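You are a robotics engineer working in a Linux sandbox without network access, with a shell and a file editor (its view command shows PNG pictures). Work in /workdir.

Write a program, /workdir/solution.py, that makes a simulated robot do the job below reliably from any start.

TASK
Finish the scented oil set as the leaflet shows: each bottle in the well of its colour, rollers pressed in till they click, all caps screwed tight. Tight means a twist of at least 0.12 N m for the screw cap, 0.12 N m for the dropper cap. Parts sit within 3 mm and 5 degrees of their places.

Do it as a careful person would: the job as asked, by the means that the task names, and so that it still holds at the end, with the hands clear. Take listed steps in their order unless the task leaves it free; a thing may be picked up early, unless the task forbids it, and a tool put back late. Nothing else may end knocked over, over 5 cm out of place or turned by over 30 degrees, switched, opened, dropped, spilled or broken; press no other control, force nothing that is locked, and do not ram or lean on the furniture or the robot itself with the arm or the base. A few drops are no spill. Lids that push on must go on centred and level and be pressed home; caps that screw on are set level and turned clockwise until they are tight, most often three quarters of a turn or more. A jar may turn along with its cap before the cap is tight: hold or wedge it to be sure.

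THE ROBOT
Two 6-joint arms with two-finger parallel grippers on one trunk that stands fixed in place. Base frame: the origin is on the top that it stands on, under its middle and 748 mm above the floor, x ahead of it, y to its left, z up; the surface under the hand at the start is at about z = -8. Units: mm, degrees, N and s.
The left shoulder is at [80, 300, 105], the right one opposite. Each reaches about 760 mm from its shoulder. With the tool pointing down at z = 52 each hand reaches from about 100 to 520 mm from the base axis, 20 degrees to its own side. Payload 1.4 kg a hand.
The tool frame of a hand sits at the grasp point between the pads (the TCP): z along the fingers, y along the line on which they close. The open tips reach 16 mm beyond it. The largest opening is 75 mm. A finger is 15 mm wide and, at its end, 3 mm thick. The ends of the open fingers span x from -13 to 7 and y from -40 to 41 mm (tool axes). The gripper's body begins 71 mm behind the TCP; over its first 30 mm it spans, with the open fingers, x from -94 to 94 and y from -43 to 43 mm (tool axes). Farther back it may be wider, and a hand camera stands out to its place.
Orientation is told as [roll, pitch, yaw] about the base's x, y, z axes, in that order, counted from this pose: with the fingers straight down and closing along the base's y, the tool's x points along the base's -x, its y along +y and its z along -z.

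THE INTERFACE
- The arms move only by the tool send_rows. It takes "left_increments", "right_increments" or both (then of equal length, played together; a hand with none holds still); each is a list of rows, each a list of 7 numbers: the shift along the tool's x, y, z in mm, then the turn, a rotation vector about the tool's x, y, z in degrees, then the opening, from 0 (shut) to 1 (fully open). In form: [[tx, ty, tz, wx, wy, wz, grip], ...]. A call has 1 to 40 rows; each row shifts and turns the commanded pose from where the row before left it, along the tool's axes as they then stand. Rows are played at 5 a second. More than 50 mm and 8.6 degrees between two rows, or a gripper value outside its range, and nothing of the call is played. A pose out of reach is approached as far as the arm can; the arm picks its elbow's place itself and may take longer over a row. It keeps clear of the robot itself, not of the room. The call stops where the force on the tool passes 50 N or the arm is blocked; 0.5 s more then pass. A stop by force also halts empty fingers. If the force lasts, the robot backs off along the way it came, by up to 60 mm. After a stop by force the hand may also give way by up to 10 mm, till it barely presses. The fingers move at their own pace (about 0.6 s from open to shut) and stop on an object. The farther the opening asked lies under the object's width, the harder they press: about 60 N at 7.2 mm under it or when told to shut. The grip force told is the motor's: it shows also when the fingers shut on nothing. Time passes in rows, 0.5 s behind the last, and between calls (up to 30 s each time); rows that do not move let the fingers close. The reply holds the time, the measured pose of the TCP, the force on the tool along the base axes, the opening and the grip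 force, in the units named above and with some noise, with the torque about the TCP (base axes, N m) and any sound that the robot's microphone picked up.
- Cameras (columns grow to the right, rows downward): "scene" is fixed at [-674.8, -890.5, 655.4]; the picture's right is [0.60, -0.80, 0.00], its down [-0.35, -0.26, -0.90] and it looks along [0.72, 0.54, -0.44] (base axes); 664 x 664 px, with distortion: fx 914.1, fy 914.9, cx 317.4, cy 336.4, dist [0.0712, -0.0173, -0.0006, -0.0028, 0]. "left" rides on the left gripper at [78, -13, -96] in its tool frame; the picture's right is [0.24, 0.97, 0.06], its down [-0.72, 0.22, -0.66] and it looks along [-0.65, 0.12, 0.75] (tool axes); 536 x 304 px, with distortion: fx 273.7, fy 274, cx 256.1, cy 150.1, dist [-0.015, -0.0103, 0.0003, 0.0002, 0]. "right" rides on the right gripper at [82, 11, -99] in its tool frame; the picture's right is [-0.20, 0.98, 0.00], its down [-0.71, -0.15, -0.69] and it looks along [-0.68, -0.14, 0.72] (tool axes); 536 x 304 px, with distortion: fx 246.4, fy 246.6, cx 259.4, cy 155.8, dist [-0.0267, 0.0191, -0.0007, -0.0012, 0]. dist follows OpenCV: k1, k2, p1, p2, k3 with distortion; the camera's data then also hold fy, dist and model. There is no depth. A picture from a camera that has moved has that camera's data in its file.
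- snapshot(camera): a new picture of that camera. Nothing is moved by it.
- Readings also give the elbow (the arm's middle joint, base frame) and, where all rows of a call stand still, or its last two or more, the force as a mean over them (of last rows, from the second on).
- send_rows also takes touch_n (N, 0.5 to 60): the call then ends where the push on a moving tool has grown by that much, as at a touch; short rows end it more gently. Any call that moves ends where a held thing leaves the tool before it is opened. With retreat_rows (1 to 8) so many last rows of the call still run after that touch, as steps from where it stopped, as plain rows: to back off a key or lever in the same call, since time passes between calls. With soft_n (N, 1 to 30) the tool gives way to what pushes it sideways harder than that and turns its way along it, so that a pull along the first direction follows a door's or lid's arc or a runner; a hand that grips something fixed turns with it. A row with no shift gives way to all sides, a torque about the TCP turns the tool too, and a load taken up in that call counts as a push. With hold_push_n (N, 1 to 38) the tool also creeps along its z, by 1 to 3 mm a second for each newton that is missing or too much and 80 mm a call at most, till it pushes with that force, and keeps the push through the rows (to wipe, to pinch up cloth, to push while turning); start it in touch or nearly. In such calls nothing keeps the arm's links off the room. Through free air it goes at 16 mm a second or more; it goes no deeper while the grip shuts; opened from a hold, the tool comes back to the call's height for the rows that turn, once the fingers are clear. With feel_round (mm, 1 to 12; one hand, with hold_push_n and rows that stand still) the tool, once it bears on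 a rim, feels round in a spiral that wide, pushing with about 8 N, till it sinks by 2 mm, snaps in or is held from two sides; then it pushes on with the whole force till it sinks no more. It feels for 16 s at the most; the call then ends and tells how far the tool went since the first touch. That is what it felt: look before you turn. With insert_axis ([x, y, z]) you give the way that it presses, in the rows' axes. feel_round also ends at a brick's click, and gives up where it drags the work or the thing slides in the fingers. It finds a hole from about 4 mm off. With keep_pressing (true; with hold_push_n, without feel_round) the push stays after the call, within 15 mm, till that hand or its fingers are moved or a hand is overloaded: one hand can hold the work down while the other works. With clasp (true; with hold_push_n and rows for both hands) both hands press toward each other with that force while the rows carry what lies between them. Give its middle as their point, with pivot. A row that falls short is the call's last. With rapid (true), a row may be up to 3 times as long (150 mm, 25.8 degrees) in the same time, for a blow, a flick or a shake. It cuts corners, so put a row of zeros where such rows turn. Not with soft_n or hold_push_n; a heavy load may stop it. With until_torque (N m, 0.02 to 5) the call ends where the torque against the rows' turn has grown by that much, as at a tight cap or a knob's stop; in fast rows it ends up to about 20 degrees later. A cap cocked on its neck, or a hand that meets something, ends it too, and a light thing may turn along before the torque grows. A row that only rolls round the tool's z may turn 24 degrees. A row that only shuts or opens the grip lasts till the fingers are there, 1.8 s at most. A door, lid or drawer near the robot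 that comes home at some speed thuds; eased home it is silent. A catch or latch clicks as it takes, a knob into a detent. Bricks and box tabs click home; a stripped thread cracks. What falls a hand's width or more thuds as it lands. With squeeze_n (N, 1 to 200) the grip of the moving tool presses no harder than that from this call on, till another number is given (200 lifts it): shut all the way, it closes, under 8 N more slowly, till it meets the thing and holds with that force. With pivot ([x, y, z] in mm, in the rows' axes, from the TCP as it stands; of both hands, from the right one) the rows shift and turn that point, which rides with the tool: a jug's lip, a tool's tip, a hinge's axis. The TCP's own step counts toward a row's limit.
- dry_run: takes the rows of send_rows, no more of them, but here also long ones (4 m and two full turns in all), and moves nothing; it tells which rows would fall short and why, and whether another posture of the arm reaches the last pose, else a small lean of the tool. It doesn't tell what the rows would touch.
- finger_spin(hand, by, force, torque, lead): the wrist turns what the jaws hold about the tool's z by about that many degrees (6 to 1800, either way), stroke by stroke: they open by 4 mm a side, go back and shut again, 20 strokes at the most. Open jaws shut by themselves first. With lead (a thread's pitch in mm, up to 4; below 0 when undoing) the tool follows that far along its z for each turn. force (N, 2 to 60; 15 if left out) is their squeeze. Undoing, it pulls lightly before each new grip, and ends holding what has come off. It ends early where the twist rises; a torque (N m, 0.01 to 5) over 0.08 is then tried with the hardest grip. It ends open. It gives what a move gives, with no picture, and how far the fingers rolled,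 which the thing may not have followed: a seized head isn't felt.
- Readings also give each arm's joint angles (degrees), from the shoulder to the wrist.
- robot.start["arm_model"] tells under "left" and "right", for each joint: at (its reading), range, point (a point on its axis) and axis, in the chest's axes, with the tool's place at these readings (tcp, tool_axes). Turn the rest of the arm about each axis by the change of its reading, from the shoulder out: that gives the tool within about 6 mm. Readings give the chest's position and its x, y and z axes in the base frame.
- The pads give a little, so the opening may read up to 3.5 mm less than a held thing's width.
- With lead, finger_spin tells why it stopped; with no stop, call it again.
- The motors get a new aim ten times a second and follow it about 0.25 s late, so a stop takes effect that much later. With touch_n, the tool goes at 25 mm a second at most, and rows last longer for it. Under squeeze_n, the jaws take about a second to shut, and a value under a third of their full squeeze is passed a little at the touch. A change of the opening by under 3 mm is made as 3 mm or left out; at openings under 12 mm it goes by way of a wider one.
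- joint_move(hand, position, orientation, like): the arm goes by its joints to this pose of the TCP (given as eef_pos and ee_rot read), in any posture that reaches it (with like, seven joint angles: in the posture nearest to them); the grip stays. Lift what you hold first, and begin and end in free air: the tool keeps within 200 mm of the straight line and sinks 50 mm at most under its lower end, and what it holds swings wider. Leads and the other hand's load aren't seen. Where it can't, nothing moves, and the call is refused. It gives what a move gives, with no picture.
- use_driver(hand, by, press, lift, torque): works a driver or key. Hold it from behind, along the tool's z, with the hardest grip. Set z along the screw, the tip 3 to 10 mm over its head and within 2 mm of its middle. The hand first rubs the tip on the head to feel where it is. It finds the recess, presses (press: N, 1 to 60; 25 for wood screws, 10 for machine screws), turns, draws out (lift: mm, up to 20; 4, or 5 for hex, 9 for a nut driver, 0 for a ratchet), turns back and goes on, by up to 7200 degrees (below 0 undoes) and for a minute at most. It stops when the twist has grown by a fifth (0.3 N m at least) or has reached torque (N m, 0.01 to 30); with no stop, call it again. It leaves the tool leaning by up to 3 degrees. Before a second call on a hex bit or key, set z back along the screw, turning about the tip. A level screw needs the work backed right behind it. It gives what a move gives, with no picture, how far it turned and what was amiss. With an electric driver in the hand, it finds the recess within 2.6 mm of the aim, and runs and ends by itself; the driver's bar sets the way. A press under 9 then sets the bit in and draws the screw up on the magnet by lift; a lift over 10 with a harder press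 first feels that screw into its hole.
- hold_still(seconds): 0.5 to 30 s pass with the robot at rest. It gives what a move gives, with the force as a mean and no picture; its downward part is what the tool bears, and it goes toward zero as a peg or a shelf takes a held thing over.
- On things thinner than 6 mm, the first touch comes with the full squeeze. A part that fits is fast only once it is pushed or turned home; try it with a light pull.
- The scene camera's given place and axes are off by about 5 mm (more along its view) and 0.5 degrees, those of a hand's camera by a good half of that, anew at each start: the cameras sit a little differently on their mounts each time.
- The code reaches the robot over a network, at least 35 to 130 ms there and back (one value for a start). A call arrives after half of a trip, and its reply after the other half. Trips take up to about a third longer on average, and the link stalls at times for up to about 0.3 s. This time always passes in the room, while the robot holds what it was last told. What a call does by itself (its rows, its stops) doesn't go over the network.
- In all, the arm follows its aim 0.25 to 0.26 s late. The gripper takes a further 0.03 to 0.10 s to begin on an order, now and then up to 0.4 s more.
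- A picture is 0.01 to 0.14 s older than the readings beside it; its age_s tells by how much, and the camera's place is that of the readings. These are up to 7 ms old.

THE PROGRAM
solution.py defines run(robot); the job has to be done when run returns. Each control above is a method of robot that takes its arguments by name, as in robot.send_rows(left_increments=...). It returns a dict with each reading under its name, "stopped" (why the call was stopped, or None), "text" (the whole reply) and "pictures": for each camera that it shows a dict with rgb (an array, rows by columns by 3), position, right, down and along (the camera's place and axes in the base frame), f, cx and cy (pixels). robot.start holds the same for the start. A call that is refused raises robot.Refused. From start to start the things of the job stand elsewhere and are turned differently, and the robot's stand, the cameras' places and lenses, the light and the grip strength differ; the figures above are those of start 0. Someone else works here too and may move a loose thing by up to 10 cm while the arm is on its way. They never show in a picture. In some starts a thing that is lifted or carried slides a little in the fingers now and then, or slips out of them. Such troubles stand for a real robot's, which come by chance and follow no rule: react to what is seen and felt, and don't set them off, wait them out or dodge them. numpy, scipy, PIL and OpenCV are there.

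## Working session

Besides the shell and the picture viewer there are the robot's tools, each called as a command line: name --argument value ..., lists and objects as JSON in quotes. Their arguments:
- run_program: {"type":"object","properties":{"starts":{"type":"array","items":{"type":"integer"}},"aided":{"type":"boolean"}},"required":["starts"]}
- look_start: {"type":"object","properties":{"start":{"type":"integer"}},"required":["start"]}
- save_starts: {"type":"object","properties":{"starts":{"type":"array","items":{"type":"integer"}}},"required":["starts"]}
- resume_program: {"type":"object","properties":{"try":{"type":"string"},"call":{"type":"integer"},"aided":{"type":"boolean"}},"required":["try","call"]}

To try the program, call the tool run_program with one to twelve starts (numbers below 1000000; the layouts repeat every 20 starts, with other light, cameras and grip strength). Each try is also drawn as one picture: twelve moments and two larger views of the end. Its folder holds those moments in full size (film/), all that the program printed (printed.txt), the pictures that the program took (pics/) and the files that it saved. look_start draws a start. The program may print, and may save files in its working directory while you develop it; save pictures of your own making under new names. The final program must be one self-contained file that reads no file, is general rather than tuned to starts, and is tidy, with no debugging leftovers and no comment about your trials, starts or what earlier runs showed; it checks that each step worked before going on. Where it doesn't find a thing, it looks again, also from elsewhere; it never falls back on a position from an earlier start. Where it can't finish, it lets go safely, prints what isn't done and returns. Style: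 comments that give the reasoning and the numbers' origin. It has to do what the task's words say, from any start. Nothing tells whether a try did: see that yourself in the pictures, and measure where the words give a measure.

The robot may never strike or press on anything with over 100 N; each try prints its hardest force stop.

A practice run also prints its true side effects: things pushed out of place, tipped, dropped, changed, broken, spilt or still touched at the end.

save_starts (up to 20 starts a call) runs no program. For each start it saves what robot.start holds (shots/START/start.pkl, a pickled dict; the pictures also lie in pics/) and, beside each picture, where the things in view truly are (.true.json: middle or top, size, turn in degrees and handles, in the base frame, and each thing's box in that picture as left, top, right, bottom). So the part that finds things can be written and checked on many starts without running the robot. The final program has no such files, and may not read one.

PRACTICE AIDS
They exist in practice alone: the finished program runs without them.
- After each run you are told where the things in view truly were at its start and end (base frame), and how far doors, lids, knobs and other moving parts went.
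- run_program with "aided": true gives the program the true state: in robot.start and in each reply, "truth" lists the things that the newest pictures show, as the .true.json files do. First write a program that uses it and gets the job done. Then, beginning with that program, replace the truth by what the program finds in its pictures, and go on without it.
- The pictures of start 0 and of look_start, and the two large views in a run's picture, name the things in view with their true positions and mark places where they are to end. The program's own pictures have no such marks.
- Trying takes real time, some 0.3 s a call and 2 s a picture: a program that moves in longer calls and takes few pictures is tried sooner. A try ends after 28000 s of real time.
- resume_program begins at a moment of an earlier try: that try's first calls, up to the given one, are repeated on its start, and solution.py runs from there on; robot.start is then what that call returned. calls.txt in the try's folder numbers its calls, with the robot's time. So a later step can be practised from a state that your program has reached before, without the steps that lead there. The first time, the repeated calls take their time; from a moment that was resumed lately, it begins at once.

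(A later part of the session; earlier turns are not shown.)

```bash
cd /workdir; cat src/e_find.py src/g_survey.py
```

```text
# ----------------------------------------------------------------------------------------
# Finding things whose place isn't known yet.
# ----------------------------------------------------------------------------------------
CELL = 3.0  # mm, of the map of the table that the arms can reach
MAP = np.stack(np.meshgrid(np.arange(-90, 750, CELL), np.arange(-810, 810, CELL), [0.0],
                           indexing="ij"), -1)[:, :, 0]
# How things show on the map: their colour, its height over the table and its width.
LOOKS = {"table": ("white", 0, 0), "holder": ("warm", 16, 45), "roller": ("white", 8, 15),
         "cap": ("warm", 12, 21), "dropper": ("black", 12, 21), **{name: (name, 30, 24) for name in COLOURS}}


def on_map(values, points):
    cells = np.round((points - MAP[0, 0])[..., :2] / CELL).astype(int)
    return values[tuple(np.moveaxis(np.clip(cells, 0, np.subtract(values.shape, 1)), -1, 0))]


def from_above(view, image, height):
    """A picture laid flat on the map, as if all that it shows were at this height."""
    uv, inside = view.project(MAP + height * Z)
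    return pixels_at(image, uv).astype(np.float32), inside


def peaks(score, count, apart):
    """The places of the map's best scores."""
    size = 2 * int(apart / CELL) + 1
    rows, columns = np.nonzero((score == cv2.dilate(score, np.ones((size, size)))) & (score > 0))
    order = np.argsort(-score[rows, columns])[:count]
    return [(score[cell], MAP[cell]) for cell in zip(rows[order], columns[order])]


def rigid(pose):
    return pose / np.append(norm(pose[:3, :3].T), 1)


def variants(kind, pose, yaws, sizes=(1.0,)):
    """A pose turned about the vertical through the thing's middle, and resized."""
    here = shift(*apply(pose, MIDDLE[kind] * Z))
    return np.concatenate([here @ turn("z", yaws) @ inv(here) @ pose @ np.diag([size] * 3 + [1])
                           for size in sizes])


def find_rack(view):
    """The rack shows as four dark wells in a row, in wood, with its labels toward the robot."""
    level, inside = from_above(view, view.image.mean(2), D["rh"])
    wood = cv2.blur(from_above(view, view.colour("warm"), D["rh"])[0], (19, 19)) / 255
    around = cv2.morphologyEx(level, cv2.MORPH_CLOSE, np.ones((17, 17)))
    wells = cv2.blur(ramp(level / (around + 1e-3), 0.85, 0.6) * inside, (7, 7)) * ramp(wood, 0.2, 0.5)
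    guesses = []
    for yaw, size in zip(*grid(np.arange(-60, 61, 3), np.arange(0.88, 1.15, 0.045))):
        pose = turn("z", yaw) @ np.diag([size] * 3 + [1])
        offsets = apply(pose, [(D["wx"], k * D["wp"], 0) for k in (-1.5, -0.5, 0.5, 1.5)])
        score = np.prod([np.roll(wells, -np.round(o[:2] / CELL).astype(int), (0, 1)) for o in offsets], 0)
        cell = np.unravel_index(score.argmax(), score.shape)
        guesses.append((score[cell], shift(*MAP[cell]) @ pose))
    score, pose = max(guesses, key=lambda guess: guess[0])
    if score < 0.02:
        return None
    poses = variants("rack", pose, np.arange(-3, 3.1), np.arange(0.955, 1.05, 0.015))
    return match([view], SHAPES["rack"], poses, ROBOT_BASE, 8, 1.0, every=3)


def surface_points(views):
    """Points in space, from features that two pictures share."""
    sift, features, points = cv2.SIFT_create(500, contrastThreshold=0.02), [], []
    for view in views:
        keys, looks = sift.detectAndCompute(cv2.cvtColor(view.rgb, cv2.COLOR_RGB2GRAY), None)
        if len(keys) > 1:
            rays = view.rays(np.array([key.pt for key in keys]))
            free = ~hidden(view.eye, view.eye + 900 * rays, view.hands, 6)
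            features.append((view.eye, rays[free], unit(looks[free])))
    for (a, rays_a, looks_a), (b, rays_b, looks_b) in itertools.combinations(features, 2):
        i, j = np.nonzero(looks_a @ looks_b.T > 0.93)
        normal = np.cross(rays_a[i], rays_b[j]) + 1e-9
        depth = np.sum(np.cross(b - a, rays_b[j]) * normal, 1) / norm(normal) ** 2
        meet = (np.abs(unit(normal) @ (b - a)) < 2.5) & (norm(normal) > 0.15) & (depth > 150) & (depth < 800)
        points.append(a + (depth[:, None] * rays_a[i])[meet])
    points = np.vstack(points)
    points = points[(points[:, 0] > 150) & (points[:, 2] > 35) & (points[:, 2] < 330)]
    return points[KDTree(points).query_ball_point(points, 12, return_length=True) > 3]


def find_leaflet(views):
    """The leaflet is a board that leans away from the robot: the plane with the most features.
    Returns the bodies to keep off: the board with all under it, or none."""
    points, boards = surface_points(views), []
    for yaw, lean in zip(*grid(np.arange(-60, 61, 1.5), np.arange(15, 50, 1.5))):
        axes = turn("z", yaw) @ turn("y", lean)
        counts, levels = np.histogram(points @ axes[:3, 0], np.arange(100, 800, 3.0))
        counts = np.convolve(counts, [1, 2, 1], "same")
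        boards.append((counts.max(), axes @ shift(levels[counts.argmax()] + 1.5)))
    count, pose = max(boards, key=lambda board: board[0])
    if count < 60:
        return []
    local = apply(inv(pose), points)
    along = np.sort(local[np.abs(local[:, 0]) < 5, 1])
    along = max(np.split(along, 1 + np.nonzero(np.diff(along) > 70)[0]), key=len)
    sides = np.percentile(along, [0.5, 99.5]) + [-40, 40]  # its margins are blank
    foot = -pose[2, 3] / pose[2, 2]
    face = apply(pose, np.stack(grid([-4], sides, [foot, foot + 360]), 1))
    return [(Shape(Solid(np.vstack([face, face * [1, 1, 0]]))), np.eye(4))]


def table_maps(views, bodies, kinds):
    """How much each place looks like each kind of thing, on average over the pictures that
    show it with none of the bodies in the way. The steeper a picture sees it, the more it counts."""
    sums = np.zeros((len(kinds), *MAP.shape[:2], 2), np.float32)
    for view in views:
        columns, rows = (np.arange(1.5, size, 4) for size in view.size)
        rays = view.rays(np.stack(grid(rows, columns)[::-1], 1))
        ends = view.eye + rays * view.pose[2, 3] / np.maximum(-rays[:, 2:], 0.1)
        free = ~hidden(view.eye, ends, bodies, 1.5 + view.eye[2] / 150) & ~hidden(view.eye, ends, view.hands, 4)
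        free = cv2.resize(free.reshape(len(rows), -1).astype(np.float32), view.size) > 0.95
        steep = unit(view.eye - MAP)[..., 2:] ** 4
        places = {height: view.project(MAP + height * Z) for height in {LOOKS[kind][1] for kind in kinds}}
        for total, kind in zip(sums, kinds):
            uv, inside = places[LOOKS[kind][1]]
            both = np.dstack([telltale(kind, view) * free, free]).astype(np.float32)
            total += steep * inside[..., None] * pixels_at(both, uv)
    return dict(zip(kinds, sums[..., 0] / (sums[..., 1] + 0.05)))


def telltale(kind, view):
    fit = view.colour(LOOKS[kind][0]) / 255
    if kind == "table":
        return ndimage.binary_erosion((fit > 0.5) & (view.busy < 0.02), iterations=2, border_value=1)
    if kind == "roller":  # a crest of brightness, some mm wide, that falls off to every side
        size = 2.7 * view.focal[0] / view.eye[2]
        level = cv2.GaussianBlur(np.log(view.image.min(2) + 0.1), (0, 0), size)
        xx, yy, xy = (cv2.Sobel(level, -1, *order, scale=size ** 2 / 4) for order in ((2, 0), (0, 2), (1, 1)))
        bulge = -(xx + yy) / 2 - np.hypot((xx - yy) / 2, xy)
        return fit * ramp(bulge - 0.4 * size * np.hypot(*np.gradient(level)), 0.004, 0.03)
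    return fit


def free_table(plain, rack, bodies):
    """Each place's distance from the end of the table's free part: from jars, wall and floor,
    which are wide patches that don't look plain and aren't explained by known bodies."""
    bare = plain > 0.45
    for shape, pose in bodies:
        bare |= shape.solids[0].gap(apply(inv(pose), MAP + Z)) < 25
    local = apply(inv(rack), MAP)
    bare |= (np.abs(local[..., 0]) < 140) & (np.abs(local[..., 1] + 110) < 290)  # round rack and holder
    for hand in SIDE:
        bare |= norm((MAP - shoulder(hand))[..., :2]) < 125  # the arm can't see its own foot
    inside = ndimage.distance_transform_edt(ndimage.distance_transform_edt(~bare, CELL) < 36, CELL) > 43
    pieces = ndimage.label(inside)[0]
    inside = pieces == on_map(pieces, rack[:3, 3])
    return ndimage.distance_transform_edt(inside, CELL) - ndimage.distance_transform_edt(~inside, CELL) - 10


def resting_poses(kind, step):
    """The ways in which a thing can rest with its middle over the origin, at scale 1."""
    corners = SHAPES[kind].bounds.corners
    yaws = np.arange(0, 360, step)
    if kind == "holder":
        return turn("z", np.arange(-60, 61, step / 4))
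    lying = turn("z", yaws) @ shift(z=corners[:, 0].max()) @ turn("y", 90) @ shift(z=-MIDDLE[kind])
    if kind == "dropper":
        return lying
    standing = turn("z", yaws[yaws < (90 if kind in COLOURS else 1)]) @ shift(z=-corners[:, 2].min())
    upturned = [shift(z=corners[:, 2].max()) @ turn("y", 180)] if kind == "cap" else []
    return np.array([*lying, *standing, *upturned])


def shaded_roller(eye, points, pose):
    """How bright a roller and the table round it look, from the eye through each point. Light
    comes from above, the steel ball is darker, and the roller keeps light off the table."""
    ground = eye + (points - eye) * eye[2] / (eye[2] - points[..., 2:])
    level, nearest = 0.85, np.zeros(points.shape[:-1])
    for radius, z in ((8.3, 5), (5, -4.5)):
        centre = apply(pose, z * Z)
        level = level * (1 - 0.6 * np.minimum(radius ** 2 * centre[2] / norm(ground - centre) ** 3, 1))
    for solid, paleness in zip(SHAPES["roller"].solids, (1, 1, 0.7)):
        enters, leaves = solid.passage(apply(inv(pose), eye), apply(inv(pose), ground), 0)
        surface, upward = leaves.min(-1), (solid.planes[:, :3] @ pose[2, :3])[leaves.argmin(-1)]
        front = surface > np.maximum(enters, nearest)
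        level[front], nearest[front] = paleness * (0.74 + 0.24 * upward[front]), surface[front]
    return level


def match_shading(views, poses, bodies, reach, cell):
    """A roller is white on white, and its edges can be too faint to search by. So its shading
    is correlated with the pictures, which are laid flat at its height for that."""
    def detail(level, valid):
        both = np.dstack([np.log(level + 0.1) * valid, valid + 1e-6]).astype(np.float32)
        fine, coarse = (cv2.GaussianBlur(both, (0, 0), blur) for blur in (1.15, 5 / cell))
        return 0.2 * np.tanh(5 * (fine[..., 0] / fine[..., 1] - coarse[..., 0] / coarse[..., 1])) * valid

    def sums(patch, weights):
        return cv2.matchTemplate(patch.astype(np.float32), weights.astype(np.float32), cv2.TM_CCORR)

    centre, border = apply(poses[0], MIDDLE["roller"] * Z), round(reach / cell)
    half = round(21 / cell) + border
    plane = centre + cell * np.moveaxis(np.mgrid[-half:half + 1, -half:half + 1, :1], 0, -1)[:, :, 0]
    inner, middles = (plane[cut:-cut, cut:-cut] for cut in (border, half - border))
    scores = np.zeros((len(poses), *middles.shape[:2]))
    for view in views:
        uv, free = view.project(plane)
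        free[free] = ~hidden(view.eye, (plane + 7 * unit(plane - view.eye))[free], bodies + view.hands, 2.5)
        patch = detail(pixels_at(view.image, uv).min(2), free)
        window = ramp(norm(np.cross(inner - centre, unit(view.eye - centre))), 20, 14)
        energy = sums(patch ** 2 + 0.01 ** 2, window)  # with a floor for the grain
        for score, pose in zip(scores, poses):
            expected = detail(shaded_roller(view.eye, inner, pose), np.ones_like(window))
            own_energy = sums(0.85 + 0.15 * free, window * expected ** 2)
            score += sums(patch, window * expected) / np.sqrt(energy * own_energy) / len(views)
    scores *= room_at(middles, bodies) > 4
    best = np.unravel_index(scores.argmax(), scores.shape)
    return Match(max(scores[best], 0) ** 2, shift(*middles[best[1:]] - centre) @ poses[best[0]], 0, 0, 0)


def best_pose(views, kind, poses, bodies, reach, step, close=True):
    """Search by shifting the poses over the table, first coarsely and then finely."""
    if kind != "roller":
        rough = match(views, SHAPES[kind], poses, bodies, reach, step, every=3)
        return match(views, SHAPES[kind], variants(kind, rough.pose, np.arange(-8, 9, 2)), bodies, 3, 0.6)
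    rough = match_shading(views, poses, bodies, reach, 0.75 * step)
    if not close:
        return rough
    fine = match(views, SHAPES[kind], variants(kind, rough.pose, np.arange(-9, 10, 3)), bodies, 3, 0.6)
    both = 1.45 * np.sqrt(rough.score * fine.score)  # scaled to score as other things do
    return (fine if fine.score > SEEN else rough)._replace(score=both)


def best_views(views, point, bodies, count):
    """The nearest and steepest pictures that show all round a point."""
    around = point + circle(11, 0, 4)

    def worth(view):
        shown = view.project(around)[1] & ~hidden(view.eye, around, bodies + view.hands)
        return shown.mean() ** 2 * view.pose[2, 3] / norm(view.eye - point) ** 3

    ranked = sorted(zip(map(worth, views), range(len(views))), reverse=True)
    return [views[k] for value, k in ranked[:count] if value > 0]


def guesses(world, kind, views, count):
    """Where such a thing may be, apart from those that are known: the best guesses first."""
    bodies, (_, height, width) = world.bodies(), LOOKS[kind]
    likely = table_maps(views, bodies, [kind])[kind]
    spot, around = (cv2.GaussianBlur(likely, (0, 0), share * width / CELL) for share in (0.3, 0.9))
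    vacant = (room_at(MAP + height * Z, bodies) > 3) & (world.table > -45)
    poses, found = world.sized(np.eye(4)) @ resting_poses(kind, 30 if kind == "roller" else 12), []
    reach, step = (75, 3) if kind == "holder" else (0.45 * height + 4.5, 1.7)
    for strength, seed in peaks((spot - around - 0.005) * vacant, count, width):
        shown_in = best_views(views, seed + (height + 6) * Z, bodies, 4)
        guess = best_pose(shown_in, kind, shift(*seed) @ poses, bodies, reach, step, close=False)
        found.append((guess.score * strength ** 0.35, guess))
    return [guess for _, guess in sorted(found, key=lambda pair: -pair[0])]


# ----------------------------------------------------------------------------------------
# The first look round.
# ----------------------------------------------------------------------------------------
HEADROOM = 75  # mm: while a bottle's place is unknown, the hands keep above its height
ON_TABLE = [2, 2, 0.2, 0, 0, 5]  # how well the pose of a thing is known when it has been found


def sweep(rig, hand, offset=0.0):
    """Pictures straight down from 390 mm, higher than anything on the table. The wrist is
    cocked first to one side and then to the other, which covers all that the arm reaches."""
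    postures = [(swing + offset, -20, 108, 76, 45, 100) for swing in range(-85, 46, 26)]
    postures += [(swing + offset, -20, 108, 76, 135, -100) for swing in range(45, -116, -20)]
    views = []
    rig.park(OTHER[hand])
    for q in postures:
        rig.go(hand, mirrored(hand, q))
        views.append(rig.look(hand))
    return views


def fit_rack(world, rack, view, calibrated=False):
    """Calibrate by a picture if it shows the rack. Till an arm has seen the rack a few times,
    it may be off by more than half the wells' pitch, so the search widens step by step."""
    world.enter(view)
    doubt, pose, others = world.doubt(view, rack), world.sized(world.pose(rack)), world.bodies([rack])
    found = match([view], rack.shape, pose[None], others, 9, 1.5, every=3)
    if found.score < 0.58 and doubt > 2.5 and not calibrated:
        poses = variants("rack", pose, np.arange(-5, 6), (0.97, 1, 1.03))
        found = match([view], rack.shape, poses, others, 27, 1.5, every=3)
        if found.score < 0.52 and doubt > 10:
            found = find_rack(view) or found
    if (found.score > (PLAIN if calibrated else 0.5) and found.count > 40
            and norm(found.pose[:3, 3] - pose[:3, 3]) < 15 + 5 * doubt):
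        world.fit(view, rack, found.pose, SURPRISE if calibrated else np.inf)


def circle_rack(rig, hand, rack, earlier):
    """Pictures of the rack from eight postures as unlike each other as can be, which tells the
    joints' errors apart. The hand stays above the bottles and short of the leaflet."""
    pose = rig.world.pose(rack)
    rig.park(OTHER[hand])
    q = rig.viewpoints(hand, apply(pose, D["rh"] * Z), [260, 300], [0, 20, 40])[0]
    far = rig.arm_balls(hand, q, 0)[2]
    q = q[(apply(inv(pose), far[..., :3])[..., 0] + far[..., 3]).max(1) < 150]
    views = [view for view in earlier if view.hand == hand]
    for _ in range(8 if len(q) else 0):
        unlike = norm((q[:, None] - [view.postures[hand].q for view in views]) * [2, 2, 2, 1, 1, 0.7])
        if rig.go_to_best(hand, q, unlike.min(1), HEADROOM + 12):
            views.append(rig.look(hand))
            fit_rack(rig.world, rack, views[-1])
    return [view for view in views if view not in earlier]


def calibrate(rig):
    """Find the rack and learn the arms' errors from it. Returns it and the pictures."""
    world, fingers, views, sightings = rig.world, [], [], []
    for hand, arm in rig.arms.items():
        arm.jump(mirrored(hand, [0, -5, 100, 80, 90, 0]))
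    for hand, arm in rig.arms.items():
        for opening in (75, 50, 25, 12):
            arm.grip(opening)
            fingers.append(rig.look(hand))
            world.fit_fingers(fingers[-1])
        arm.grip(0)
    for offset in (0, 11):
        views += sweep(rig, "left", offset) + sweep(rig, "right", offset)
        sightings = [(found, view) for view in views if (found := find_rack(view)) and found.score > 0.45]
        if sightings:
            break
    else:
        raise Setback("the rack wasn't found")
    found, view = max(sightings, key=lambda sighting: sighting[0].score)
    rack, vague = world.add("rack"), [30, 30, 0, 0, 0, 5]
    world.put(rack, rigid(found.pose), vague)
    world.enter(view)
    world.fit(view, rack, found.pose)
    for view in sorted(views, key=lambda view: norm(view.eye - found.pose[:3, 3])):
        fit_rack(world, rack, view)
    rig.catch_up()
    views = circle_rack(rig, "right", rack, views) + circle_rack(rig, "left", rack, views) + views
    with world.reconsidering():
        world.put(rack, world.pose(rack), vague)
        for view in fingers:
            world.fit_fingers(view)
        for view in views:
            fit_rack(world, rack, view)
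    world.pin(rack)
    for view in views:
        world.enter(view)
    rig.catch_up()
    return rack, views


def map_room(world, rack, views):
    """Enter what is only in the way: the leaflet, the end of the free table and the holder."""
    world.fixtures += find_leaflet(views)
    world.table = free_table(table_maps(views, [], ["table"])["table"], world.pose(rack), world.bodies())
    for guess in guesses(world, "holder", views, 3)[:1]:
        log("holder", guess.score)  # DEV
        if guess.score > 0.3:
            world.put(world.add("holder"), rigid(guess.pose), [2, 2, 0, 0, 0, 1.5])


def read_labels(world, rack, views):
    """The middle of each colour's well, in the rack's axes. The wide well is marigold's."""
    pose, fits = world.sized(world.pose(rack)), collections.Counter()
    places = [k * D["wp"] for k in (1.5, 0.5, -0.5, -1.5)]
    for y in places[:3]:
        spots = apply(pose, np.stack(grid(D["lx"] + np.array([-6, 6]), y + np.arange(-20, 21, 5), [D["rh"]]), 1))
        for view in best_views(views, spots.mean(0), [], 6):
            for colour in COLOURS[:3]:
                fits[colour, y] += pixels_at(view.colour(colour), view.project(spots)[0]).mean()
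    order = max(itertools.permutations(COLOURS[:3]), key=lambda order: sum(fits[pair] for pair in zip(order, places)))
    log("labels", [int(v) for v in fits.values()])  # DEV
    return {colour: np.array([D["wx"], y, D["floor"]]) for colour, y in zip((*order, "marigold"), places)}


def track(world, view, thing):
    """Look for a thing near where it is expected, and correct the estimate by it.
    Returns how well it fits (0 to 1), or None if too little of it is in sight."""
    pose = world.sized(world.pose(thing))
    if thing.carrier:
        pads = world.tool(thing.carrier) @ shift(z=10)
        poses = pads @ turn("y", [0, -3, 3, -6, 6]) @ inv(pads) @ pose
    else:
        poses = variants(thing.kind, pose, [0, -3, 3])
    reach = min(2 + 2.5 * world.doubt(view, thing), 9)
    found = match([view], thing.shape, poses, world.bodies([thing]), reach, 0.5, view.pose[:3, :2].T)
    world.surprise = 0  # DEV
    if found.count >= 15 and found.score > SEEN:
        if not world.fit(view, thing, found.pose, SURPRISE) and found.score > PLAIN:  # then it has shifted
            world.put(thing, world.own_pose(thing), thing.spread, thing.carrier)
            world.fit(view, thing, found.pose, SURPRISE)
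    log("  track", view.hand, thing.kind, np.array([found.score, found.edges, found.colour]), int(found.count), round(world.surprise), as_six(inv(rigid(pose)) @ world.pose(thing)))  # DEV
    return found.score if found.count >= 15 else None


def observe(rig, hand):
    """A new picture, with the arm's calibration brought up to date by the rack and the holder."""
    view = rig.look(hand)
    for thing in rig.world.known():
        if thing.kind in ("rack", "holder"):
            fit_rack(rig.world, thing, view, calibrated=True)
    return view


def views_round(rig, point, distances, slant=38):
    """Pictures of a point from one side after another, for as long as more are asked for.
    `slant` is the best angle of sight from the vertical."""
    world, sides = rig.world, []
    headroom = HEADROOM * any(thing.kind in COLOURS and thing.anchor is None for thing in world.things)
    for hand in sorted(SIDE, key=lambda hand: abs(norm(shoulder(hand) - point) - 280)):
        rig.park(OTHER[hand])
        q, eyes = rig.viewpoints(hand, point, distances, slant + np.array([-26, -10, 2, 14]))
        shown = np.mean([~hidden(spot, eyes, world.bodies(), -1) for spot in point + circle(8, 0, 6)], 0)
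        while len(q):
            unlike = np.min([angle_between(eyes - point, side) for side in sides] + [70 + 0 * shown], 0)
            merits = (7 * shown + unlike / 15 - np.abs(angle_between(eyes - point, Z) - slant) / 15
                      - norm(eyes - point) / 40 - norm(q - rig.arms[hand].q) / 200)
            if not rig.go_to_best(hand, q, np.where(unlike > 10, merits, -np.inf), headroom):
                break
            view = observe(rig, hand)
            sides.append(view.eye - point)
            yield view


def confirm(rig, thing, point):
    """Look closely whether such a thing rests at a point, and if so, enter its pose. One picture
    may be spoilt by glare or by something in the way."""
    world, kind, views, misses = rig.world, thing.kind, [], 0
    poses = shift(*point[:2]) @ world.sized(np.eye(4)) @ resting_poses(kind, 10)
    for view in itertools.islice(views_round(rig, point, [165, 195, 235, 290, 360]), 5):
        found = best_pose([view], kind, poses, world.bodies(), 13, 1.0)
        log("confirm", kind, point.round(), np.array([found.score, found.edges, found.colour]), int(found.count), (apply(found.pose, MIDDLE[kind] * Z) - point).round(), round(heading(found.pose[:3, 2])))  # DEV
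        if found.score < 0.75 * FOUND:
            misses += 1 if views or found.score > 0.4 * FOUND else 2
            if misses > 1:
                break
            continue
        views.append(view)
        if len(views) > 2 and (found := best_pose(views, kind, poses, world.bodies(), 13, 1.0)).score > FOUND:
            world.put(thing, rigid(found.pose), ON_TABLE)
            for earlier in views[::-1]:
                world.enter(earlier)
                track(world, earlier, thing)
            rig.catch_up()
            return True
    return False


def find(rig, things, views):
    """Find lost things of one kind, from the likely places in some pictures."""
    world, kind, tried = rig.world, things[0].kind, []
    lost = [thing for thing in things if thing.anchor is None]
    for guess in guesses(world, kind, views, 24 if kind == "roller" else 10) if lost else []:
        point = apply(guess.pose, MIDDLE[kind] * Z)
        if lost and guess.score > 0.15 and len(tried) < 7 and all(norm(point - other) > 13 for other in tried):
            tried.append(world.middle(lost.pop()) if confirm(rig, lost[-1], point) else point)
    return not lost


def find_again(rig, thing):
    """Look for a thing that was moved or dropped: where it was, round there, then everywhere."""
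    if thing.last_seen is not None:
        place = thing.last_seen + LOOKS[thing.kind][1] * Z
        if confirm(rig, thing, place) or find(rig, [thing], list(itertools.islice(views_round(rig, place, [330, 380], 26), 5))):
            return True
    offset = rig.random.uniform(-10, 10)
    return find(rig, [thing], sweep(rig, "left", offset) + sweep(rig, "right", offset))
```

```bash
cd /workdir; cat src/f_rig.py src/h_plan.py; cat dev/plansim.py
```

```text
# ----------------------------------------------------------------------------------------
# Moving the arms among the things. For this an arm is a cloud of balls (x, y, z, radius).
# ----------------------------------------------------------------------------------------
def row_of_balls(a, b, radius, pitch):
    count = int(norm(np.subtract(b, a)) / pitch) + 2
    return np.linspace([*a, radius], [*b, radius], count)


# A finger with its pad at y = 0, in rows: z, half its thickness, and where its slanted edge is.
FINGER_BALLS = np.vstack([row_of_balls((7.3 - half, half, z), (edge + half, half, z), half, 3 + 1.5 * half)
                          for z, half, edge in ((14, 1.5, -3.5), (9.5, 1.8, -7.5), (4, 2.2, -12.5),
                                                (-3, 2.7, -19), (-11, 3.3, -26), (-20, 5, -35),
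                                                (-30, 7, -46), (-41, 10, -62), (-55, 12, -95))])
PALM_BALLS = np.vstack([np.stack(grid([-80, -60, -40, -20, 2], [-42, -21, 0, 21, 42], [-72], [17]), 1),
                        row_of_balls((-44, 0, -105), (-44, 0, -185), 39, 30), [(-76, 0, -98, 25)]])
LINK_BALLS = [np.array([(10, 0, 0, 65)]), row_of_balls((0, 0, 50), (0, 0, UPPER_ARM), 52, 45),
              row_of_balls((20, 0, 55), (*FOREARM[:1], 0, FOREARM[1]), 46, 45),
              np.array([(0, 0, 0, 54), (45, 0, -25, 44), (55, 0, -WRIST_DROP, 49)])]
JOINT_SETS = np.array(list(itertools.product((0, 1), repeat=6)))
SCATTER = 0.1  # degrees by which a joint that moves misses its mark
SOFT = {"soft_n": 30}  # near things the tool gives way; it also keeps to its rows better so
ROOM = 18  # mm to keep from things on the way, as the arm cuts corners


def mirrored(hand, q):
    """A posture of the right arm, for either arm."""
    return np.array(q, float) if hand == "right" else np.multiply(q, [-1, 1, 1, 1, -1, -1]) + [0, 0, 0, 0, 180.0, 0]


def carried(pose, balls):
    centres = apply(pose, balls[:, :3])
    return np.concatenate([centres, np.broadcast_to(balls[:, 3:], centres.shape[:-1] + (1,))], -1)


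def thinned(balls):
    """All the big balls and a third of the others."""
    radii = balls.reshape(-1, *balls.shape[-2:])[0, :, 3]
    return balls[..., (radii > 20) | (np.arange(len(radii)) % 3 == 0), :]


def gap_to_bodies(balls, bodies, most=40.0):
    """For each cloud of balls, its least distance from the bodies, up to a limit."""
    gaps = np.full(balls.shape[:-1], float(most))
    centres, radii = balls[..., :3], balls[..., 3]
    low, high = (centres - radii[..., None]).min((0, 1)), (centres + radii[..., None]).max((0, 1))
    for shape, pose in bodies:
        corners = apply(pose, shape.bounds.corners)
        if np.any(corners.min(0) > high + most) or np.any(corners.max(0) < low - most):
            continue
        outside = np.maximum(corners.min(0) - centres, centres - corners.max(0)).max(-1)
        near = outside - radii < gaps
        own = apply(inv(pose), centres[near])
        gap = np.min([solid.gap(own) for solid in shape.solids], 0) * norm(pose[:3, 0])
        gaps[near] = np.minimum(gaps[near], gap - radii[near])
    return gaps.min(-1)


def room_at(points, bodies, most=40.0):
    return gap_to_bodies(np.insert(points, 3, 0, axis=-1).reshape(-1, 1, 4), bodies, most).reshape(points.shape[:-1])


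def gap_between(balls, others):
    a, b = balls[..., :3], np.swapaxes(others[..., :3], -1, -2)
    apart = np.sqrt(np.sum(a * a, -1, keepdims=True) + np.sum(b * b, -2, keepdims=True) - 2 * a @ b)
    return (apart - balls[..., None, 3] - others[..., None, :, 3]).min((-1, -2))


class Rig:
    """Both arms with their cameras, and what is known of the room."""

    def __init__(self, robot):
        self.robot, self.world = robot, World(robot.start)
        self.arms = {hand: Arm(robot, hand, self.world.set_posture) for hand in SIDE}
        self.random = np.random.default_rng(0)  # so that a second try differs from the first
        self.setbacks = 0  # with the present part
        self.trails = {hand: [] for hand in SIDE}  # the postures by which each arm came

    def look(self, hand):
        view = View(hand, self.robot.snapshot(camera=hand)["pictures"][hand], dict(self.world.postures))
        self.world.enter(view)
        return view

    def catch_up(self):
        """Return to the present after going over older pictures."""
        for arm in self.arms.values():
            arm.report()

    def heard(self, sound):
        return any(sound in arm.sounds for arm in self.arms.values())

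    def forget_sounds(self):
        for arm in self.arms.values():
            arm.sounds = ""

    def load(self, hand):
        return next((thing for thing in self.world.known() if thing.carrier == hand), None)

    def hand_balls(self, hand, width):
        """The gripper and its camera, in the tool's axes."""
        camera = apply(self.world.mount(hand), -13 * Z)
        finger = FINGER_BALLS + [0, width / 2, 0, 0]
        return np.vstack([finger, finger * [1, -1, 1, 1], PALM_BALLS, [(*camera, 28)],
                          row_of_balls((0, 0, -125), camera, 13, 25)])

    def arm_balls(self, hand, q, width, load=None, as_read=False):
        """The balls of the arm's near links, of its forearm, and of all beyond that."""
        frames, held = (links if as_read else self.world.frames)(hand, q), [self.hand_balls(hand, width)]
        for solid in load.shape.solids if load else []:
            ends = apply(self.world.sized(self.world.own_pose(load)), np.outer(np.sort(solid.corners[:, 2])[[0, -1]], Z))
            held.append(row_of_balls(*ends, norm(solid.corners[:, :2]).max(), 8))
        clouds = [carried(frame, balls) for frame, balls in zip(frames[:4] + frames[5:], LINK_BALLS + [np.vstack(held)])]
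        return np.concatenate(clouds[:2], -2), clouds[2], np.concatenate(clouds[3:], -2)

    def gap_to_robot(self, hand, q, width, load, as_read):
        """How far an arm stays from itself, the other arm and the stands. The robot judges that
        by the readings, with margins that dry runs show to be up to 25 mm wider than the balls."""
        other = self.arms[OTHER[hand]]
        near, forearm, far = map(thinned, self.arm_balls(hand, q, width, load, as_read))
        theirs = thinned(np.vstack(self.arm_balls(other.hand, other.q, other.width, self.load(other.hand), as_read)))
        gaps = [gap_between(far, near) + 10,
                gap_between(np.concatenate([near, forearm, far], -2), theirs) - (28 if as_read else 10)]
        if as_read:  # it takes an arm's foot plate for a sausage, give or take 5 mm
            from_plate = far[..., :3] - [60, 0, 20]
            from_plate[..., 1] = np.maximum(np.abs(np.abs(far[..., 1]) - 300) - 75, 0)
            gaps += [0.7 * (norm(from_plate) - 47 - far[..., 3]).min(-1), 0.7 * gap_to_bodies(far, ROBOT_BASE[:1], 60)]
        return np.min(gaps, 0)

    def clearance(self, hand, q, width=None, without=(), load=None, table=0.0):
        """For each posture, how far the arm stays from the table, the things and the robot."""
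        if len(q) > 100:  # in batches, for memory's sake
            return np.concatenate([self.clearance(hand, half, width, without, load, table) for half in np.array_split(q, 2)])
        width = self.arms[hand].width if width is None else width
        outer = np.concatenate(self.arm_balls(hand, q, width, load)[1:], -2)
        loads = [thing for thing in self.world.known() if thing.carrier]
        # Ahead, whatever ends the free table may be a jar, and those are up to 160 mm tall.
        unexplored = np.max([on_map(self.world.table, outer[..., :3]) + 20, outer[..., 2] - 160, 200 - outer[..., 0]], 0)
        return np.min([gap_to_bodies(outer, self.world.bodies([*without, *loads])),
                       (np.minimum(outer[..., 2] - table, unexplored) - outer[..., 3]).min(-1),
                       2 * norm(q[:, None] - self.arms[hand].barred).min(1) - 20,
                       *(self.gap_to_robot(hand, q, width, load, as_read) for as_read in (False, True))], 0)

    def route(self, hand, goal, room=ROOM):
        """The shortest free way to a posture: straight, or by higher or earlier postures."""
        ends = np.array([self.arms[hand].q, goal])
        end_gaps = self.clearance(hand, ends, load=self.load(hand))

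        def is_free(q):
            # Where an end of the way is close to something, the way may be so near that end.
            needed = (end_gaps - 3 + 0.5 * norm(q[:, None] - ends)).min(1)
            return self.clearance(hand, q, load=self.load(hand)) >= np.minimum(room, needed)

        @functools.cache
        def leg_is_free(a, b):
            return is_free(np.linspace(stops[a], stops[b], int(lengths[a, b] / 2.5))).all()

        between = np.linspace(*ends, 5)
        raised = joints_for(hand, shift(z=[30, 70, 130])[:, None] @ links(hand, between)[-1]).reshape(-1, 6)
        high = [(swing, *fold, *wrist, q[5]) for q in between[::2] for swing in (q[0], q[0] / 3)
                for fold in ((-15, 105), (5, 85)) for wrist in (q[3:5], (60, 90))]
        stops = np.clip(np.vstack([raised[np.isfinite(raised).all(1)], high, *self.trails[hand][-8:]]), JOINT_LOW, JOINT_HIGH)
        stops = np.vstack([ends, stops[is_free(stops)]])
        lengths = norm(stops[:, None] - stops) + 10
        while True:
            before, way = dijkstra(lengths, indices=0, return_predecessors=True)[1], [1]
            if before[1] < 0 and room == ROOM:
                return self.route(hand, goal, ROOM / 2.5)
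            if before[1] < 0:
                raise NoWay(f"no free way for the {hand} arm")
            while way[0]:
                way.insert(0, before[way[0]])
            blocked = next((leg for leg in zip(way, way[1:]) if not leg_is_free(*leg)), None)
            if not blocked:
                return list(stops[way[1:]])
            lengths[blocked] = np.inf

    def go(self, hand, q):
        arm = self.arms[hand]
        if not arm.aim_known:
            with contextlib.suppress(self.robot.Refused):
                arm.jump(np.clip(arm.q, JOINT_LOW, JOINT_HIGH))
        way = self.route(hand, q)
        self.trails[hand] += way
        arm.follow(way + [q], pace=0.55 if self.load(hand) else 1.0)  # what slips isn't flung far
        arm.free_droop = arm.droop

    def park(self, hand):
        q = mirrored(hand, [-40, -25, 110, 70, 90, 0])
        if norm(q - self.arms[hand].q) > 5:
            self.go(hand, q)
            with contextlib.suppress(self.robot.Refused):
                self.arms[hand].jump(q)

    def park_both(self):
        with contextlib.suppress(NoWay):  # the right arm may be in its way
            self.park("left")
        self.park("right")
        self.park("left")

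    def leaned(self, hand, tool):
        """The posture for a tool pose. Where the wrist can't bend that far, the tool leans outward."""
        q = self.world.joints(hand, tool)
        for _ in range(6):
            over = np.nan_to_num(np.maximum(q[..., 3] - JOINT_HIGH[3] + 0.5, 0))
            hinge = shift(*np.moveaxis(tool[..., :3, 3], -1, 0)) @ turn("z", q[..., 0])
            tool = hinge @ turn("y", -0.55 * over) @ inv(hinge) @ tool
            q = self.world.joints(hand, tool)
        return q

    def nearest_posture(self, hand, tool):
        q = self.leaned(hand, tool)
        if np.min(joint_room(q)) < -3:
            raise NoWay(f"out of the {hand} arm's reach")
        return q

    def slide(self, hand, tool, step=8.0, **options):
        """Take the tool straight to a pose, by so many millimetres or degrees a row."""
        start = self.world.tool(hand)
        way = as_six(inv(start) @ tool)
        shares = np.linspace(0, 1, int(norm(way) / step) + 2)[1:]
        path = self.nearest_posture(hand, start @ nudge(np.outer(shares, way)))
        self.arms[hand].follow(list(path), **SOFT, **options)

    def lift(self, hand, height):
        """Go straight up, as far as the arm can."""
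        path = self.leaned(hand, shift(z=np.arange(6, height + 7, 7)) @ self.world.tool(hand))
        if path := list(itertools.takewhile(lambda q: joint_room(q) > -3, path)):
            self.arms[hand].follow(path, **SOFT)

    def miss(self, hand, tool, point):
        """How far a point of the tool is from where this pose has it, and the turn that is left."""
        now = self.world.tool(hand)
        return np.append(apply(tool, point) - apply(now, point), as_six(tool @ inv(now))[3:])

    def steer(self, hand, tool, tolerance, point, **options):
        """One step to a pose. Each joint that moves adds scatter, so only those worth it are
        moved. The tolerance is for x, y and z of a point of the tool, and the turns about these."""
        arm, error = self.arms[hand], self.miss(hand, tool, point) / tolerance
        effect = np.hstack([levers(hand, arm.q, point) * RAD, joint_axes(links(hand, arm.q))[1]]) / tolerance
        effects = effect.T * JOINT_SETS[1:, None]
        steps = np.linalg.pinv(effects, 1e-3) @ error
        left = norm((effects @ steps[..., None])[..., 0] - error) ** 2 + SCATTER ** 2 * np.sum(effects ** 2, (1, 2))
        left += 1e3 * (joint_room(arm.q + steps) < min(0.5, joint_room(arm.q) - 0.01))
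        arm.follow([arm.q + steps[left.argmin()]], **SOFT, **options)

    def settle(self, hand, tool, tolerance, point, tries=8):
        """Steer till the tool is within the tolerance. Returns whether it was so at once."""
        for steps in range(tries):
            if norm(self.miss(hand, tool, point) / tolerance) < 1:
                break
            self.steer(hand, tool, tolerance, point)
        log("  settle", steps, self.miss(hand, tool, point))  # DEV
        return steps == 0

    def viewpoints(self, hand, target, distances, slants):
        """Postures that show a point 10 degrees beyond the fingertips, and the camera's places.
        `slants` are angles of the sight from the vertical."""
        tips = apply(inv(self.world.mount(hand)), D["fz"] * Z)
        around, slant, roll, distance = grid(np.arange(0, 360, 20), slants, np.arange(0, 360, 30), distances)
        cameras = (shift(*target) @ turn("z", around) @ turn("x", 180 + slant) @ turn("z", roll)
                   @ shift(z=-distance) @ turn("x", heading(tips[::-1]) - 10))
        q = self.world.joints(hand, cameras @ inv(self.world.mount(hand)))
        good = joint_room(q) > 3
        return q[good], cameras[good, :3, 3]

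    def go_to_best(self, hand, q, merits, headroom=0.0):
        """Go to the best of the postures that is free. Returns whether there was one."""
        ranked = q[np.argsort(-merits)[:np.isfinite(merits).sum()]]
        for first in range(0, min(len(ranked), 900), 30):
            batch = ranked[first:first + 30]
            for posture in batch[self.clearance(hand, batch, load=self.load(hand), table=headroom) > ROOM][:1]:
                with contextlib.suppress(NoWay):
                    self.go(hand, posture)
                    return True
        return False


# ----------------------------------------------------------------------------------------
# Choosing grips. The small parts lie on their sides and have to end upright. The hand
# takes them leaning one way and sets them down leaning the other way.
# ----------------------------------------------------------------------------------------
# held: the thing's pose in the tool's axes. A grip that isn't firm only serves to get it into the open.
Grip = collections.namedtuple("Grip", "held width opening liking firm")
Hold = collections.namedtuple("Hold", "merit hand grip spin")  # spin: about the thing's axis
Carry = collections.namedtuple("Carry", "merit take give thing colour spare")
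GOOD_ENOUGH = 7.5  # the merit of a carry with some mm of room and some degrees for the joints
TIP_MIDDLE, TIP_HALF = (1.0, 0, D["fz"]), 4.9
# Where a thing is gripped: height on its axis, how much lower the tips reach when they
# come from above, how far past the axis when they come from the side, and the radius there.
# The first place is the best; the others are for things that are hard to get at.
GRIP_PLACES = {"roller": [(3.9, 2.7, 5.2, D["h_r"]), (3.9, 1, 2.5, D["h_r"]), (-6, -1.5, 4, D["p_r"])],
               "cap": [(19, 7, 8, D["c_r"]), (26, 3, 3, D["c_r"]), (5, 3, 3, D["c_r"])],
               "dropper": [(9, 4.5, 8.5, D["d_r"]), (9, 2, 3, D["d_r"]), (36, 4, 6, D["d_b"])],
               **dict.fromkeys(COLOURS, [(46, 8, 8, D["b_half"]), (52, 5, 4, D["b_half"]), (65, 4, 4, D["nr"] + 1)]),
               "marigold": [(49, 8, 10, D["m_half"]), (55, 5, 4, D["m_half"]), (69, 4, 4, D["nr"] + 1)]}
RISE = 50  # mm that the hand comes straight down, and goes straight up again
LEANS = [0, 15, 30, 40, 46, 52, 58, 64, 72, 90, 105, 120, 135, 180]


def side_grip(kind, scale, lean, slack, place=0):
    """The pads on opposite sides, with the thing's top leaning toward the camera."""
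    height, lower, bite, radius = np.multiply(GRIP_PLACES[kind][place], scale)
    sine, cosine = np.sin(lean * RAD), np.cos(lean * RAD)
    past = (bite - TIP_HALF) * sine + TIP_HALF * (1 - abs(cosine)) * np.sign(sine)
    if kind == "roller" and 46 < lean < 80 and not place:  # else the slanted edges would bear on the neck
        height += 11 * np.tan((lean - 46) * RAD)
    held = shift(*TIP_MIDDLE) @ turn("y", 180 - lean) @ shift(past, 0, lower * cosine - height)
    liking = slack / 4 - abs(lean) / 40 * (kind in COLOURS) - 1.5 * place
    return Grip(held, 2 * radius, 2 * radius + slack, liking, place <= (kind in COLOURS))


def cross_grip(kind, scale, yaw, lean):
    """The pads on the two ends, or askew across the thing, for one that lies against a wall."""
    _, _, bite, radius = np.multiply(GRIP_PLACES[kind][0], scale)
    corners = scale * SHAPES[kind].bounds.corners
    if kind == "dropper":  # by its collar, where that stands out over the bulb
        corners, bite = scale * SHAPES[kind].solids[0].corners, -radius / 2
    held = turn("z", yaw) @ turn("x", 90) @ shift(z=-scale * MIDDLE[kind])
    across = apply(held, corners)[:, 1]
    held = shift(*TIP_MIDDLE) @ turn("y", -lean) @ shift(1, -across.max() + np.ptp(across) / 2, lean / 12 - bite) @ held
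    return Grip(held, np.ptp(across), np.ptp(across) + 7, -1.0 * (yaw % 180 > 0), False)


def all_grips(kind, scale):
    leans = sorted({sign * lean for lean in LEANS for sign in (1, -1)})[1:]
    grips = [side_grip(kind, scale, lean, slack) for lean in leans for slack in (11, 5)]
    grips += [side_grip(kind, scale, lean, 7, place) for lean in range(-160, 181, 20) for place in (1, 2)]
    if kind not in COLOURS:
        grips += [cross_grip(kind, scale, end + yaw, lean) for end in (0, 180) for lean in (0, 20, 35)
                  for yaw in ((0,) if kind == "dropper" else (0, -25, 25, -50, 50))]
    return {(hand, index): grip for hand in SIDE for index, grip in enumerate(grips)}


def holds(rig, thing, pose, grips, rise=RISE):
    """For each hand's grips, the best way to hold a thing at a pose and to lift it from there.
    The merit counts room for the hand and for the joints, jaws that close level, and the view."""
    world, best, aim = rig.world, {}, apply(pose, GRIP_PLACES[thing.kind][0][0] * Z)
    spins = turn("z", np.arange(0, 360, 90 if thing.kind in COLOURS else 10))
    bodies, heights = world.bodies([thing]), shift(z=[0, 10, rise / 2, rise])[:, None]
    for (hand, index), grip in grips.items():
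        tools = pose @ spins @ inv(grip.held)
        balls = carried(tools, rig.hand_balls(hand, grip.opening))
        usable = (np.abs(tools[:, 2, 1]) < 0.4) & (tools[:, 2, 2] < -0.2) & ((balls[..., 2] - balls[..., 3]).min(1) > 0.3)
        if not usable.any():
            continue
        tools = heights @ tools
        q = world.joints(hand, tools)
        room = np.minimum(joint_room(q[:2]).min(0), joint_room(q[2:]).min(0) + 8)
        if not (usable := usable & (room > 1)).any():
            continue
        tools, q = tools[:, usable], q[:, usable]
        gaps = rig.clearance(hand, q.reshape(-1, 6), grip.opening, [thing], table=-4).reshape(4, -1).min(0)
        if gaps.max() <= 0.8:
            continue
        # The other camera tells most if it can look along the line on which the jaws close.
        facing = np.abs(tools[0, :, :3, 1] @ unit(shoulder(OTHER[hand]) - pose[:3, 3])) * (pose[2, 2] > 0.9)
        blind = hidden(aim, (tools[2] @ world.mount(hand))[:, :3, 3], bodies)
        merits = (2 * np.log(np.clip(gaps, 0.8, 9)) + np.minimum(room[usable], 16) / 8 - np.abs(q[0, :, 4] - 90) / 90
                  - 8 * np.abs(tools[0, :, 2, 1]) + facing - 2 * blind - 99 * (gaps <= 0.8))
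        whim = 0.6 * min(rig.setbacks, 5) * (rig.random.random() - 0.5)
        best[hand, index] = Hold(merits.max() + whim, hand, grip, spins[usable][merits.argmax()])
    return best


def best_grips(found):
    return {key: found[key].grip for key in sorted(found, key=lambda key: -found[key].merit - found[key].grip.liking)[:40]}


def best_carry(first, second):
    """The best grip that serves at two poses: its merit and its two holds, or None."""
    pairs = [(min(a.merit, b.merit) + (a.merit + b.merit) / 4 + a.grip.liking, a, b)
             for key, a in first.items() if (b := second.get(key))]
    return max(pairs, key=lambda pair: pair[0], default=None)


def spare_places(rig, thing, goal):
    """Poses on open table where a thing can be put down for a new grip, the likeliest first:
    near the way to its goal, and with its lower end away from the arm that takes it there."""
    world = rig.world
    places = np.stack(grid(np.arange(140, 481, 30), np.arange(-540, 541, 30), [0]), 1)
    room = np.minimum(room_at(places + 10 * Z, world.bodies([thing]), 90), on_map(world.table, places) - 50)
    upright = thing.kind in COLOURS and world.pose(thing)[2, 2] > 0.5
    rests = [rigid(world.sized(np.eye(4)) @ rest) for rest in resting_poses(thing.kind, 30) if abs(rest[2, 2] - upright) < 0.1]
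    place, rest = grid(np.nonzero(room > (72 if thing.kind == "dropper" else 42))[0], range(len(rests)))
    poses, places = shift(*places[place].T) @ np.array(rests)[rest], places[place]
    first, last = (min(map(shoulder, SIDE), key=lambda foot: norm(foot - pose[:3, 3])) for pose in (world.pose(thing), goal))
    stretch = np.maximum(norm(places - first) - 420, 0) + np.maximum(np.abs(norm(places - last) - 360) - 80, 0)
    merits = (room[place] / 30 + 1.5 * np.sum(poses[:, :3, 2] * unit(last - places), 1) - stretch / 40
              - norm(places - goal[:3, 3]) / 400 - (places[:, 0] < 170) + 1.5 * rig.random.random(len(poses)))
    return poses[np.argsort(-merits)[:30]]


def plan_carry(rig, options, seats, loose):
    """The best carry, out of pairs of a thing and a colour's seat. Where no grip serves at both
    ends, the thing goes to a spare place; where there is no grip at all, its neighbour does."""
    world = rig.world

    def holds_on(thing):
        return holds(rig, thing, world.pose(thing), all_grips(thing.kind, world.scale))

    here, there, plans = {}, {}, []
    for thing, colour in options:
        if thing not in here:
            here[thing] = holds_on(thing)
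        if colour not in there:
            firm = {key: grip for key, grip in all_grips(thing.kind, world.scale).items() if grip.firm}
            there[colour] = holds(rig, thing, seat_pose(world, seats[colour]), firm, seats[colour].entry + 25)
        if direct := best_carry(here[thing], there[colour]):
            plans.append(Carry(*direct, thing, colour, None))
    thing, colour = max(options, key=lambda option: (len(here[option[0]]), len(there[option[1]])))
    goal = seat_pose(world, seats[colour])
    if not here[thing]:
        neighbours = [(norm(world.middle(other) - world.middle(stuck)), other) for stuck in here
                      for other in loose if other not in here and other.anchor is not None]
        for distance, thing in sorted(neighbours, key=lambda pair: pair[0]):
            here[thing], there[colour] = holds_on(thing) if distance < 110 else {}, None
            if here[thing]:
                break
    for pose in spare_places(rig, thing, goal) if here[thing] else []:
        if any(plan.merit > GOOD_ENOUGH for plan in plans):
            break
        between = holds(rig, thing, pose, best_grips(here[thing]) | best_grips(there[colour] or {}))
        if first := best_carry(here[thing], between):
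            second = first if there[colour] is None else best_carry(between, there[colour])
            plans.append(Carry(min(first[0], second[0] if second else -20) - 2, *first[1:], thing, None, pose))
    if not plans:
        raise NoWay(f"no grip on the {options[0][0].kind}")
    best = max(plans, key=lambda plan: plan.merit)
    log("plan", best.thing.kind, world.middle(best.thing).round(), best.merit, best.take.hand, "lean", round(np.arctan2(best[1].grip.held[0, 2], -best[1].grip.held[2, 2]) / RAD), "slack", round(best[1].grip.opening - best[1].grip.width), "w", round(best[1].grip.width), best[1].merit, best[2].merit, len(plans), best.colour or best.spare[:2, 3].round())  # DEV
    return best


def plan_delivery(rig, carry, seats, spare):
    """Where a held thing can go with the grip that it truly has: the best of the seats, or else
    the first of the spare places that will do. Returns the carry to there."""
    world, thing = rig.world, carry.thing
    grips = {(thing.carrier, 0): carry.take.grip._replace(held=world.own_pose(thing))}
    plans = [carry._replace(give=hold, colour=colour) for colour, seat in seats.items()
             for hold in holds(rig, thing, seat_pose(world, seat), grips, seat.entry + 25).values()]
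    if plans:
        log("deliver", [(plan.colour, round(plan.give.merit)) for plan in plans])  # DEV
        return max(plans, key=lambda plan: plan.give.merit)
    for drop, pose in itertools.product((0, 3, 8), spare):  # the fingers may stand out beyond it
        for hold in holds(rig, thing, shift(z=drop) @ pose, grips).values():
            log("deliver", drop, pose[:2, 3].round())  # DEV
            return carry._replace(give=hold, colour=None, spare=pose)
    raise NoWay(f"nowhere to put the {thing.kind}")


import sys;sys.path[:0]=['/workdir/build','/workdir/dev']
from dv import *
import core
class Fake:
    Refused=KeyError
    def __init__(s,st): s.start=st
def prepare(s):
    c=load(s);w=c['w'];V=c['views']+c['close'];w.fixtures=list(ROBOT_BASE);rack=w.things[0];rack.shape=SHAPES['rack'];rack.last_seen=None;rack.spread=ON_TABLE
    map_room(w,rack,V);wells=read_labels(w,rack,V);done=[]
    for t in sorted(c['truth'],key=lambda t:t['kind']=='roller'):
        k=t['kind']
        if k not in PARTS or any(k==a and norm(np.subtract(b,t['centre']))<8 for a,b in done) or sum(a==k for a,b in done)>=PARTS[k]: continue
        done.append((k,t['centre']));p=np.array(t['centre'])*[1,1,0]-[4,0,0];P=shift(*p)@w.sized(np.eye(4))@resting_poses(k,10)
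        if room_at(p+8*Z,[(rack.shape,w.sized(w.pose(rack)))])<5 and t['foot_top_z'][0]>min(x['foot_top_z'][0] for x in c['truth'])+3: print(s,'raised',k);continue
        f=best_pose(best_views(V,p+14*Z,w.bodies(),4),k,P,w.bodies(),10,1.4,False);w.put(w.add(k),rigid(f.pose),ON_TABLE)
    st={k:v for k,v in c['start'].items()};pickle.dump((st,w,wells),open(f'/workdir/cache/p{s}.pkl','wb'))
def mk(s):
    st,w,wells=load(f'p{s}');job=Job(Fake(st));job.world=job.rig.world=w;w.fixtures[:3]=ROBOT_BASE
    for h,a in job.rig.arms.items(): a.q=mirrored(h,[-40,-25,110,70,90,0]);a.width=25;a.listener=w.set_posture;a.report()
    job.rack,job.wells=w.things[0],wells;job.loose=[t for t in w.things if t.kind in PARTS];job.bottles={t.kind:t for t in job.loose}
    return job
def sim(s):
    job=mk(s);w=job.world;o=[];t0=time.time()
    for step,cols in job.todo.items():
        for _ in range(10):
            if not cols: break
            seats={c:job.seat(step,c) for c in cols};opt=[(t,c) for t in job.loose for c in cols if t.kind in(step,c) and (step=='bottle')==(t.kind in COLOURS)]
            if not opt: o.append('none '+step);break
            try: p=plan_carry(job.rig,opt,seats,job.loose)
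            except NoWay:
                o.append(f'!!{step}{w.middle(opt[0][0])[:2].round()}');p=Carry(99,0,0,*opt[0],None)
            if p.merit<7: o.append(f'{p.thing.kind[:3]}{w.middle(p.thing)[:2].round()}>{(p.colour or "spare")[:3]} m{p.merit:.0f}({p.take.merit:.0f},{p.give.merit:.0f})')
            w.put(p.thing,seat_pose(w,seats[p.colour]) if p.colour else p.spare,ON_TABLE)
            if p.colour: cols.remove(p.colour);job.loose.remove(p.thing)
    print(s,*o,f'{time.time()-t0:.0f}s',flush=True)
if __name__=='__main__':
    for s in eval(sys.argv[2]): globals()[sys.argv[1]](s)
```

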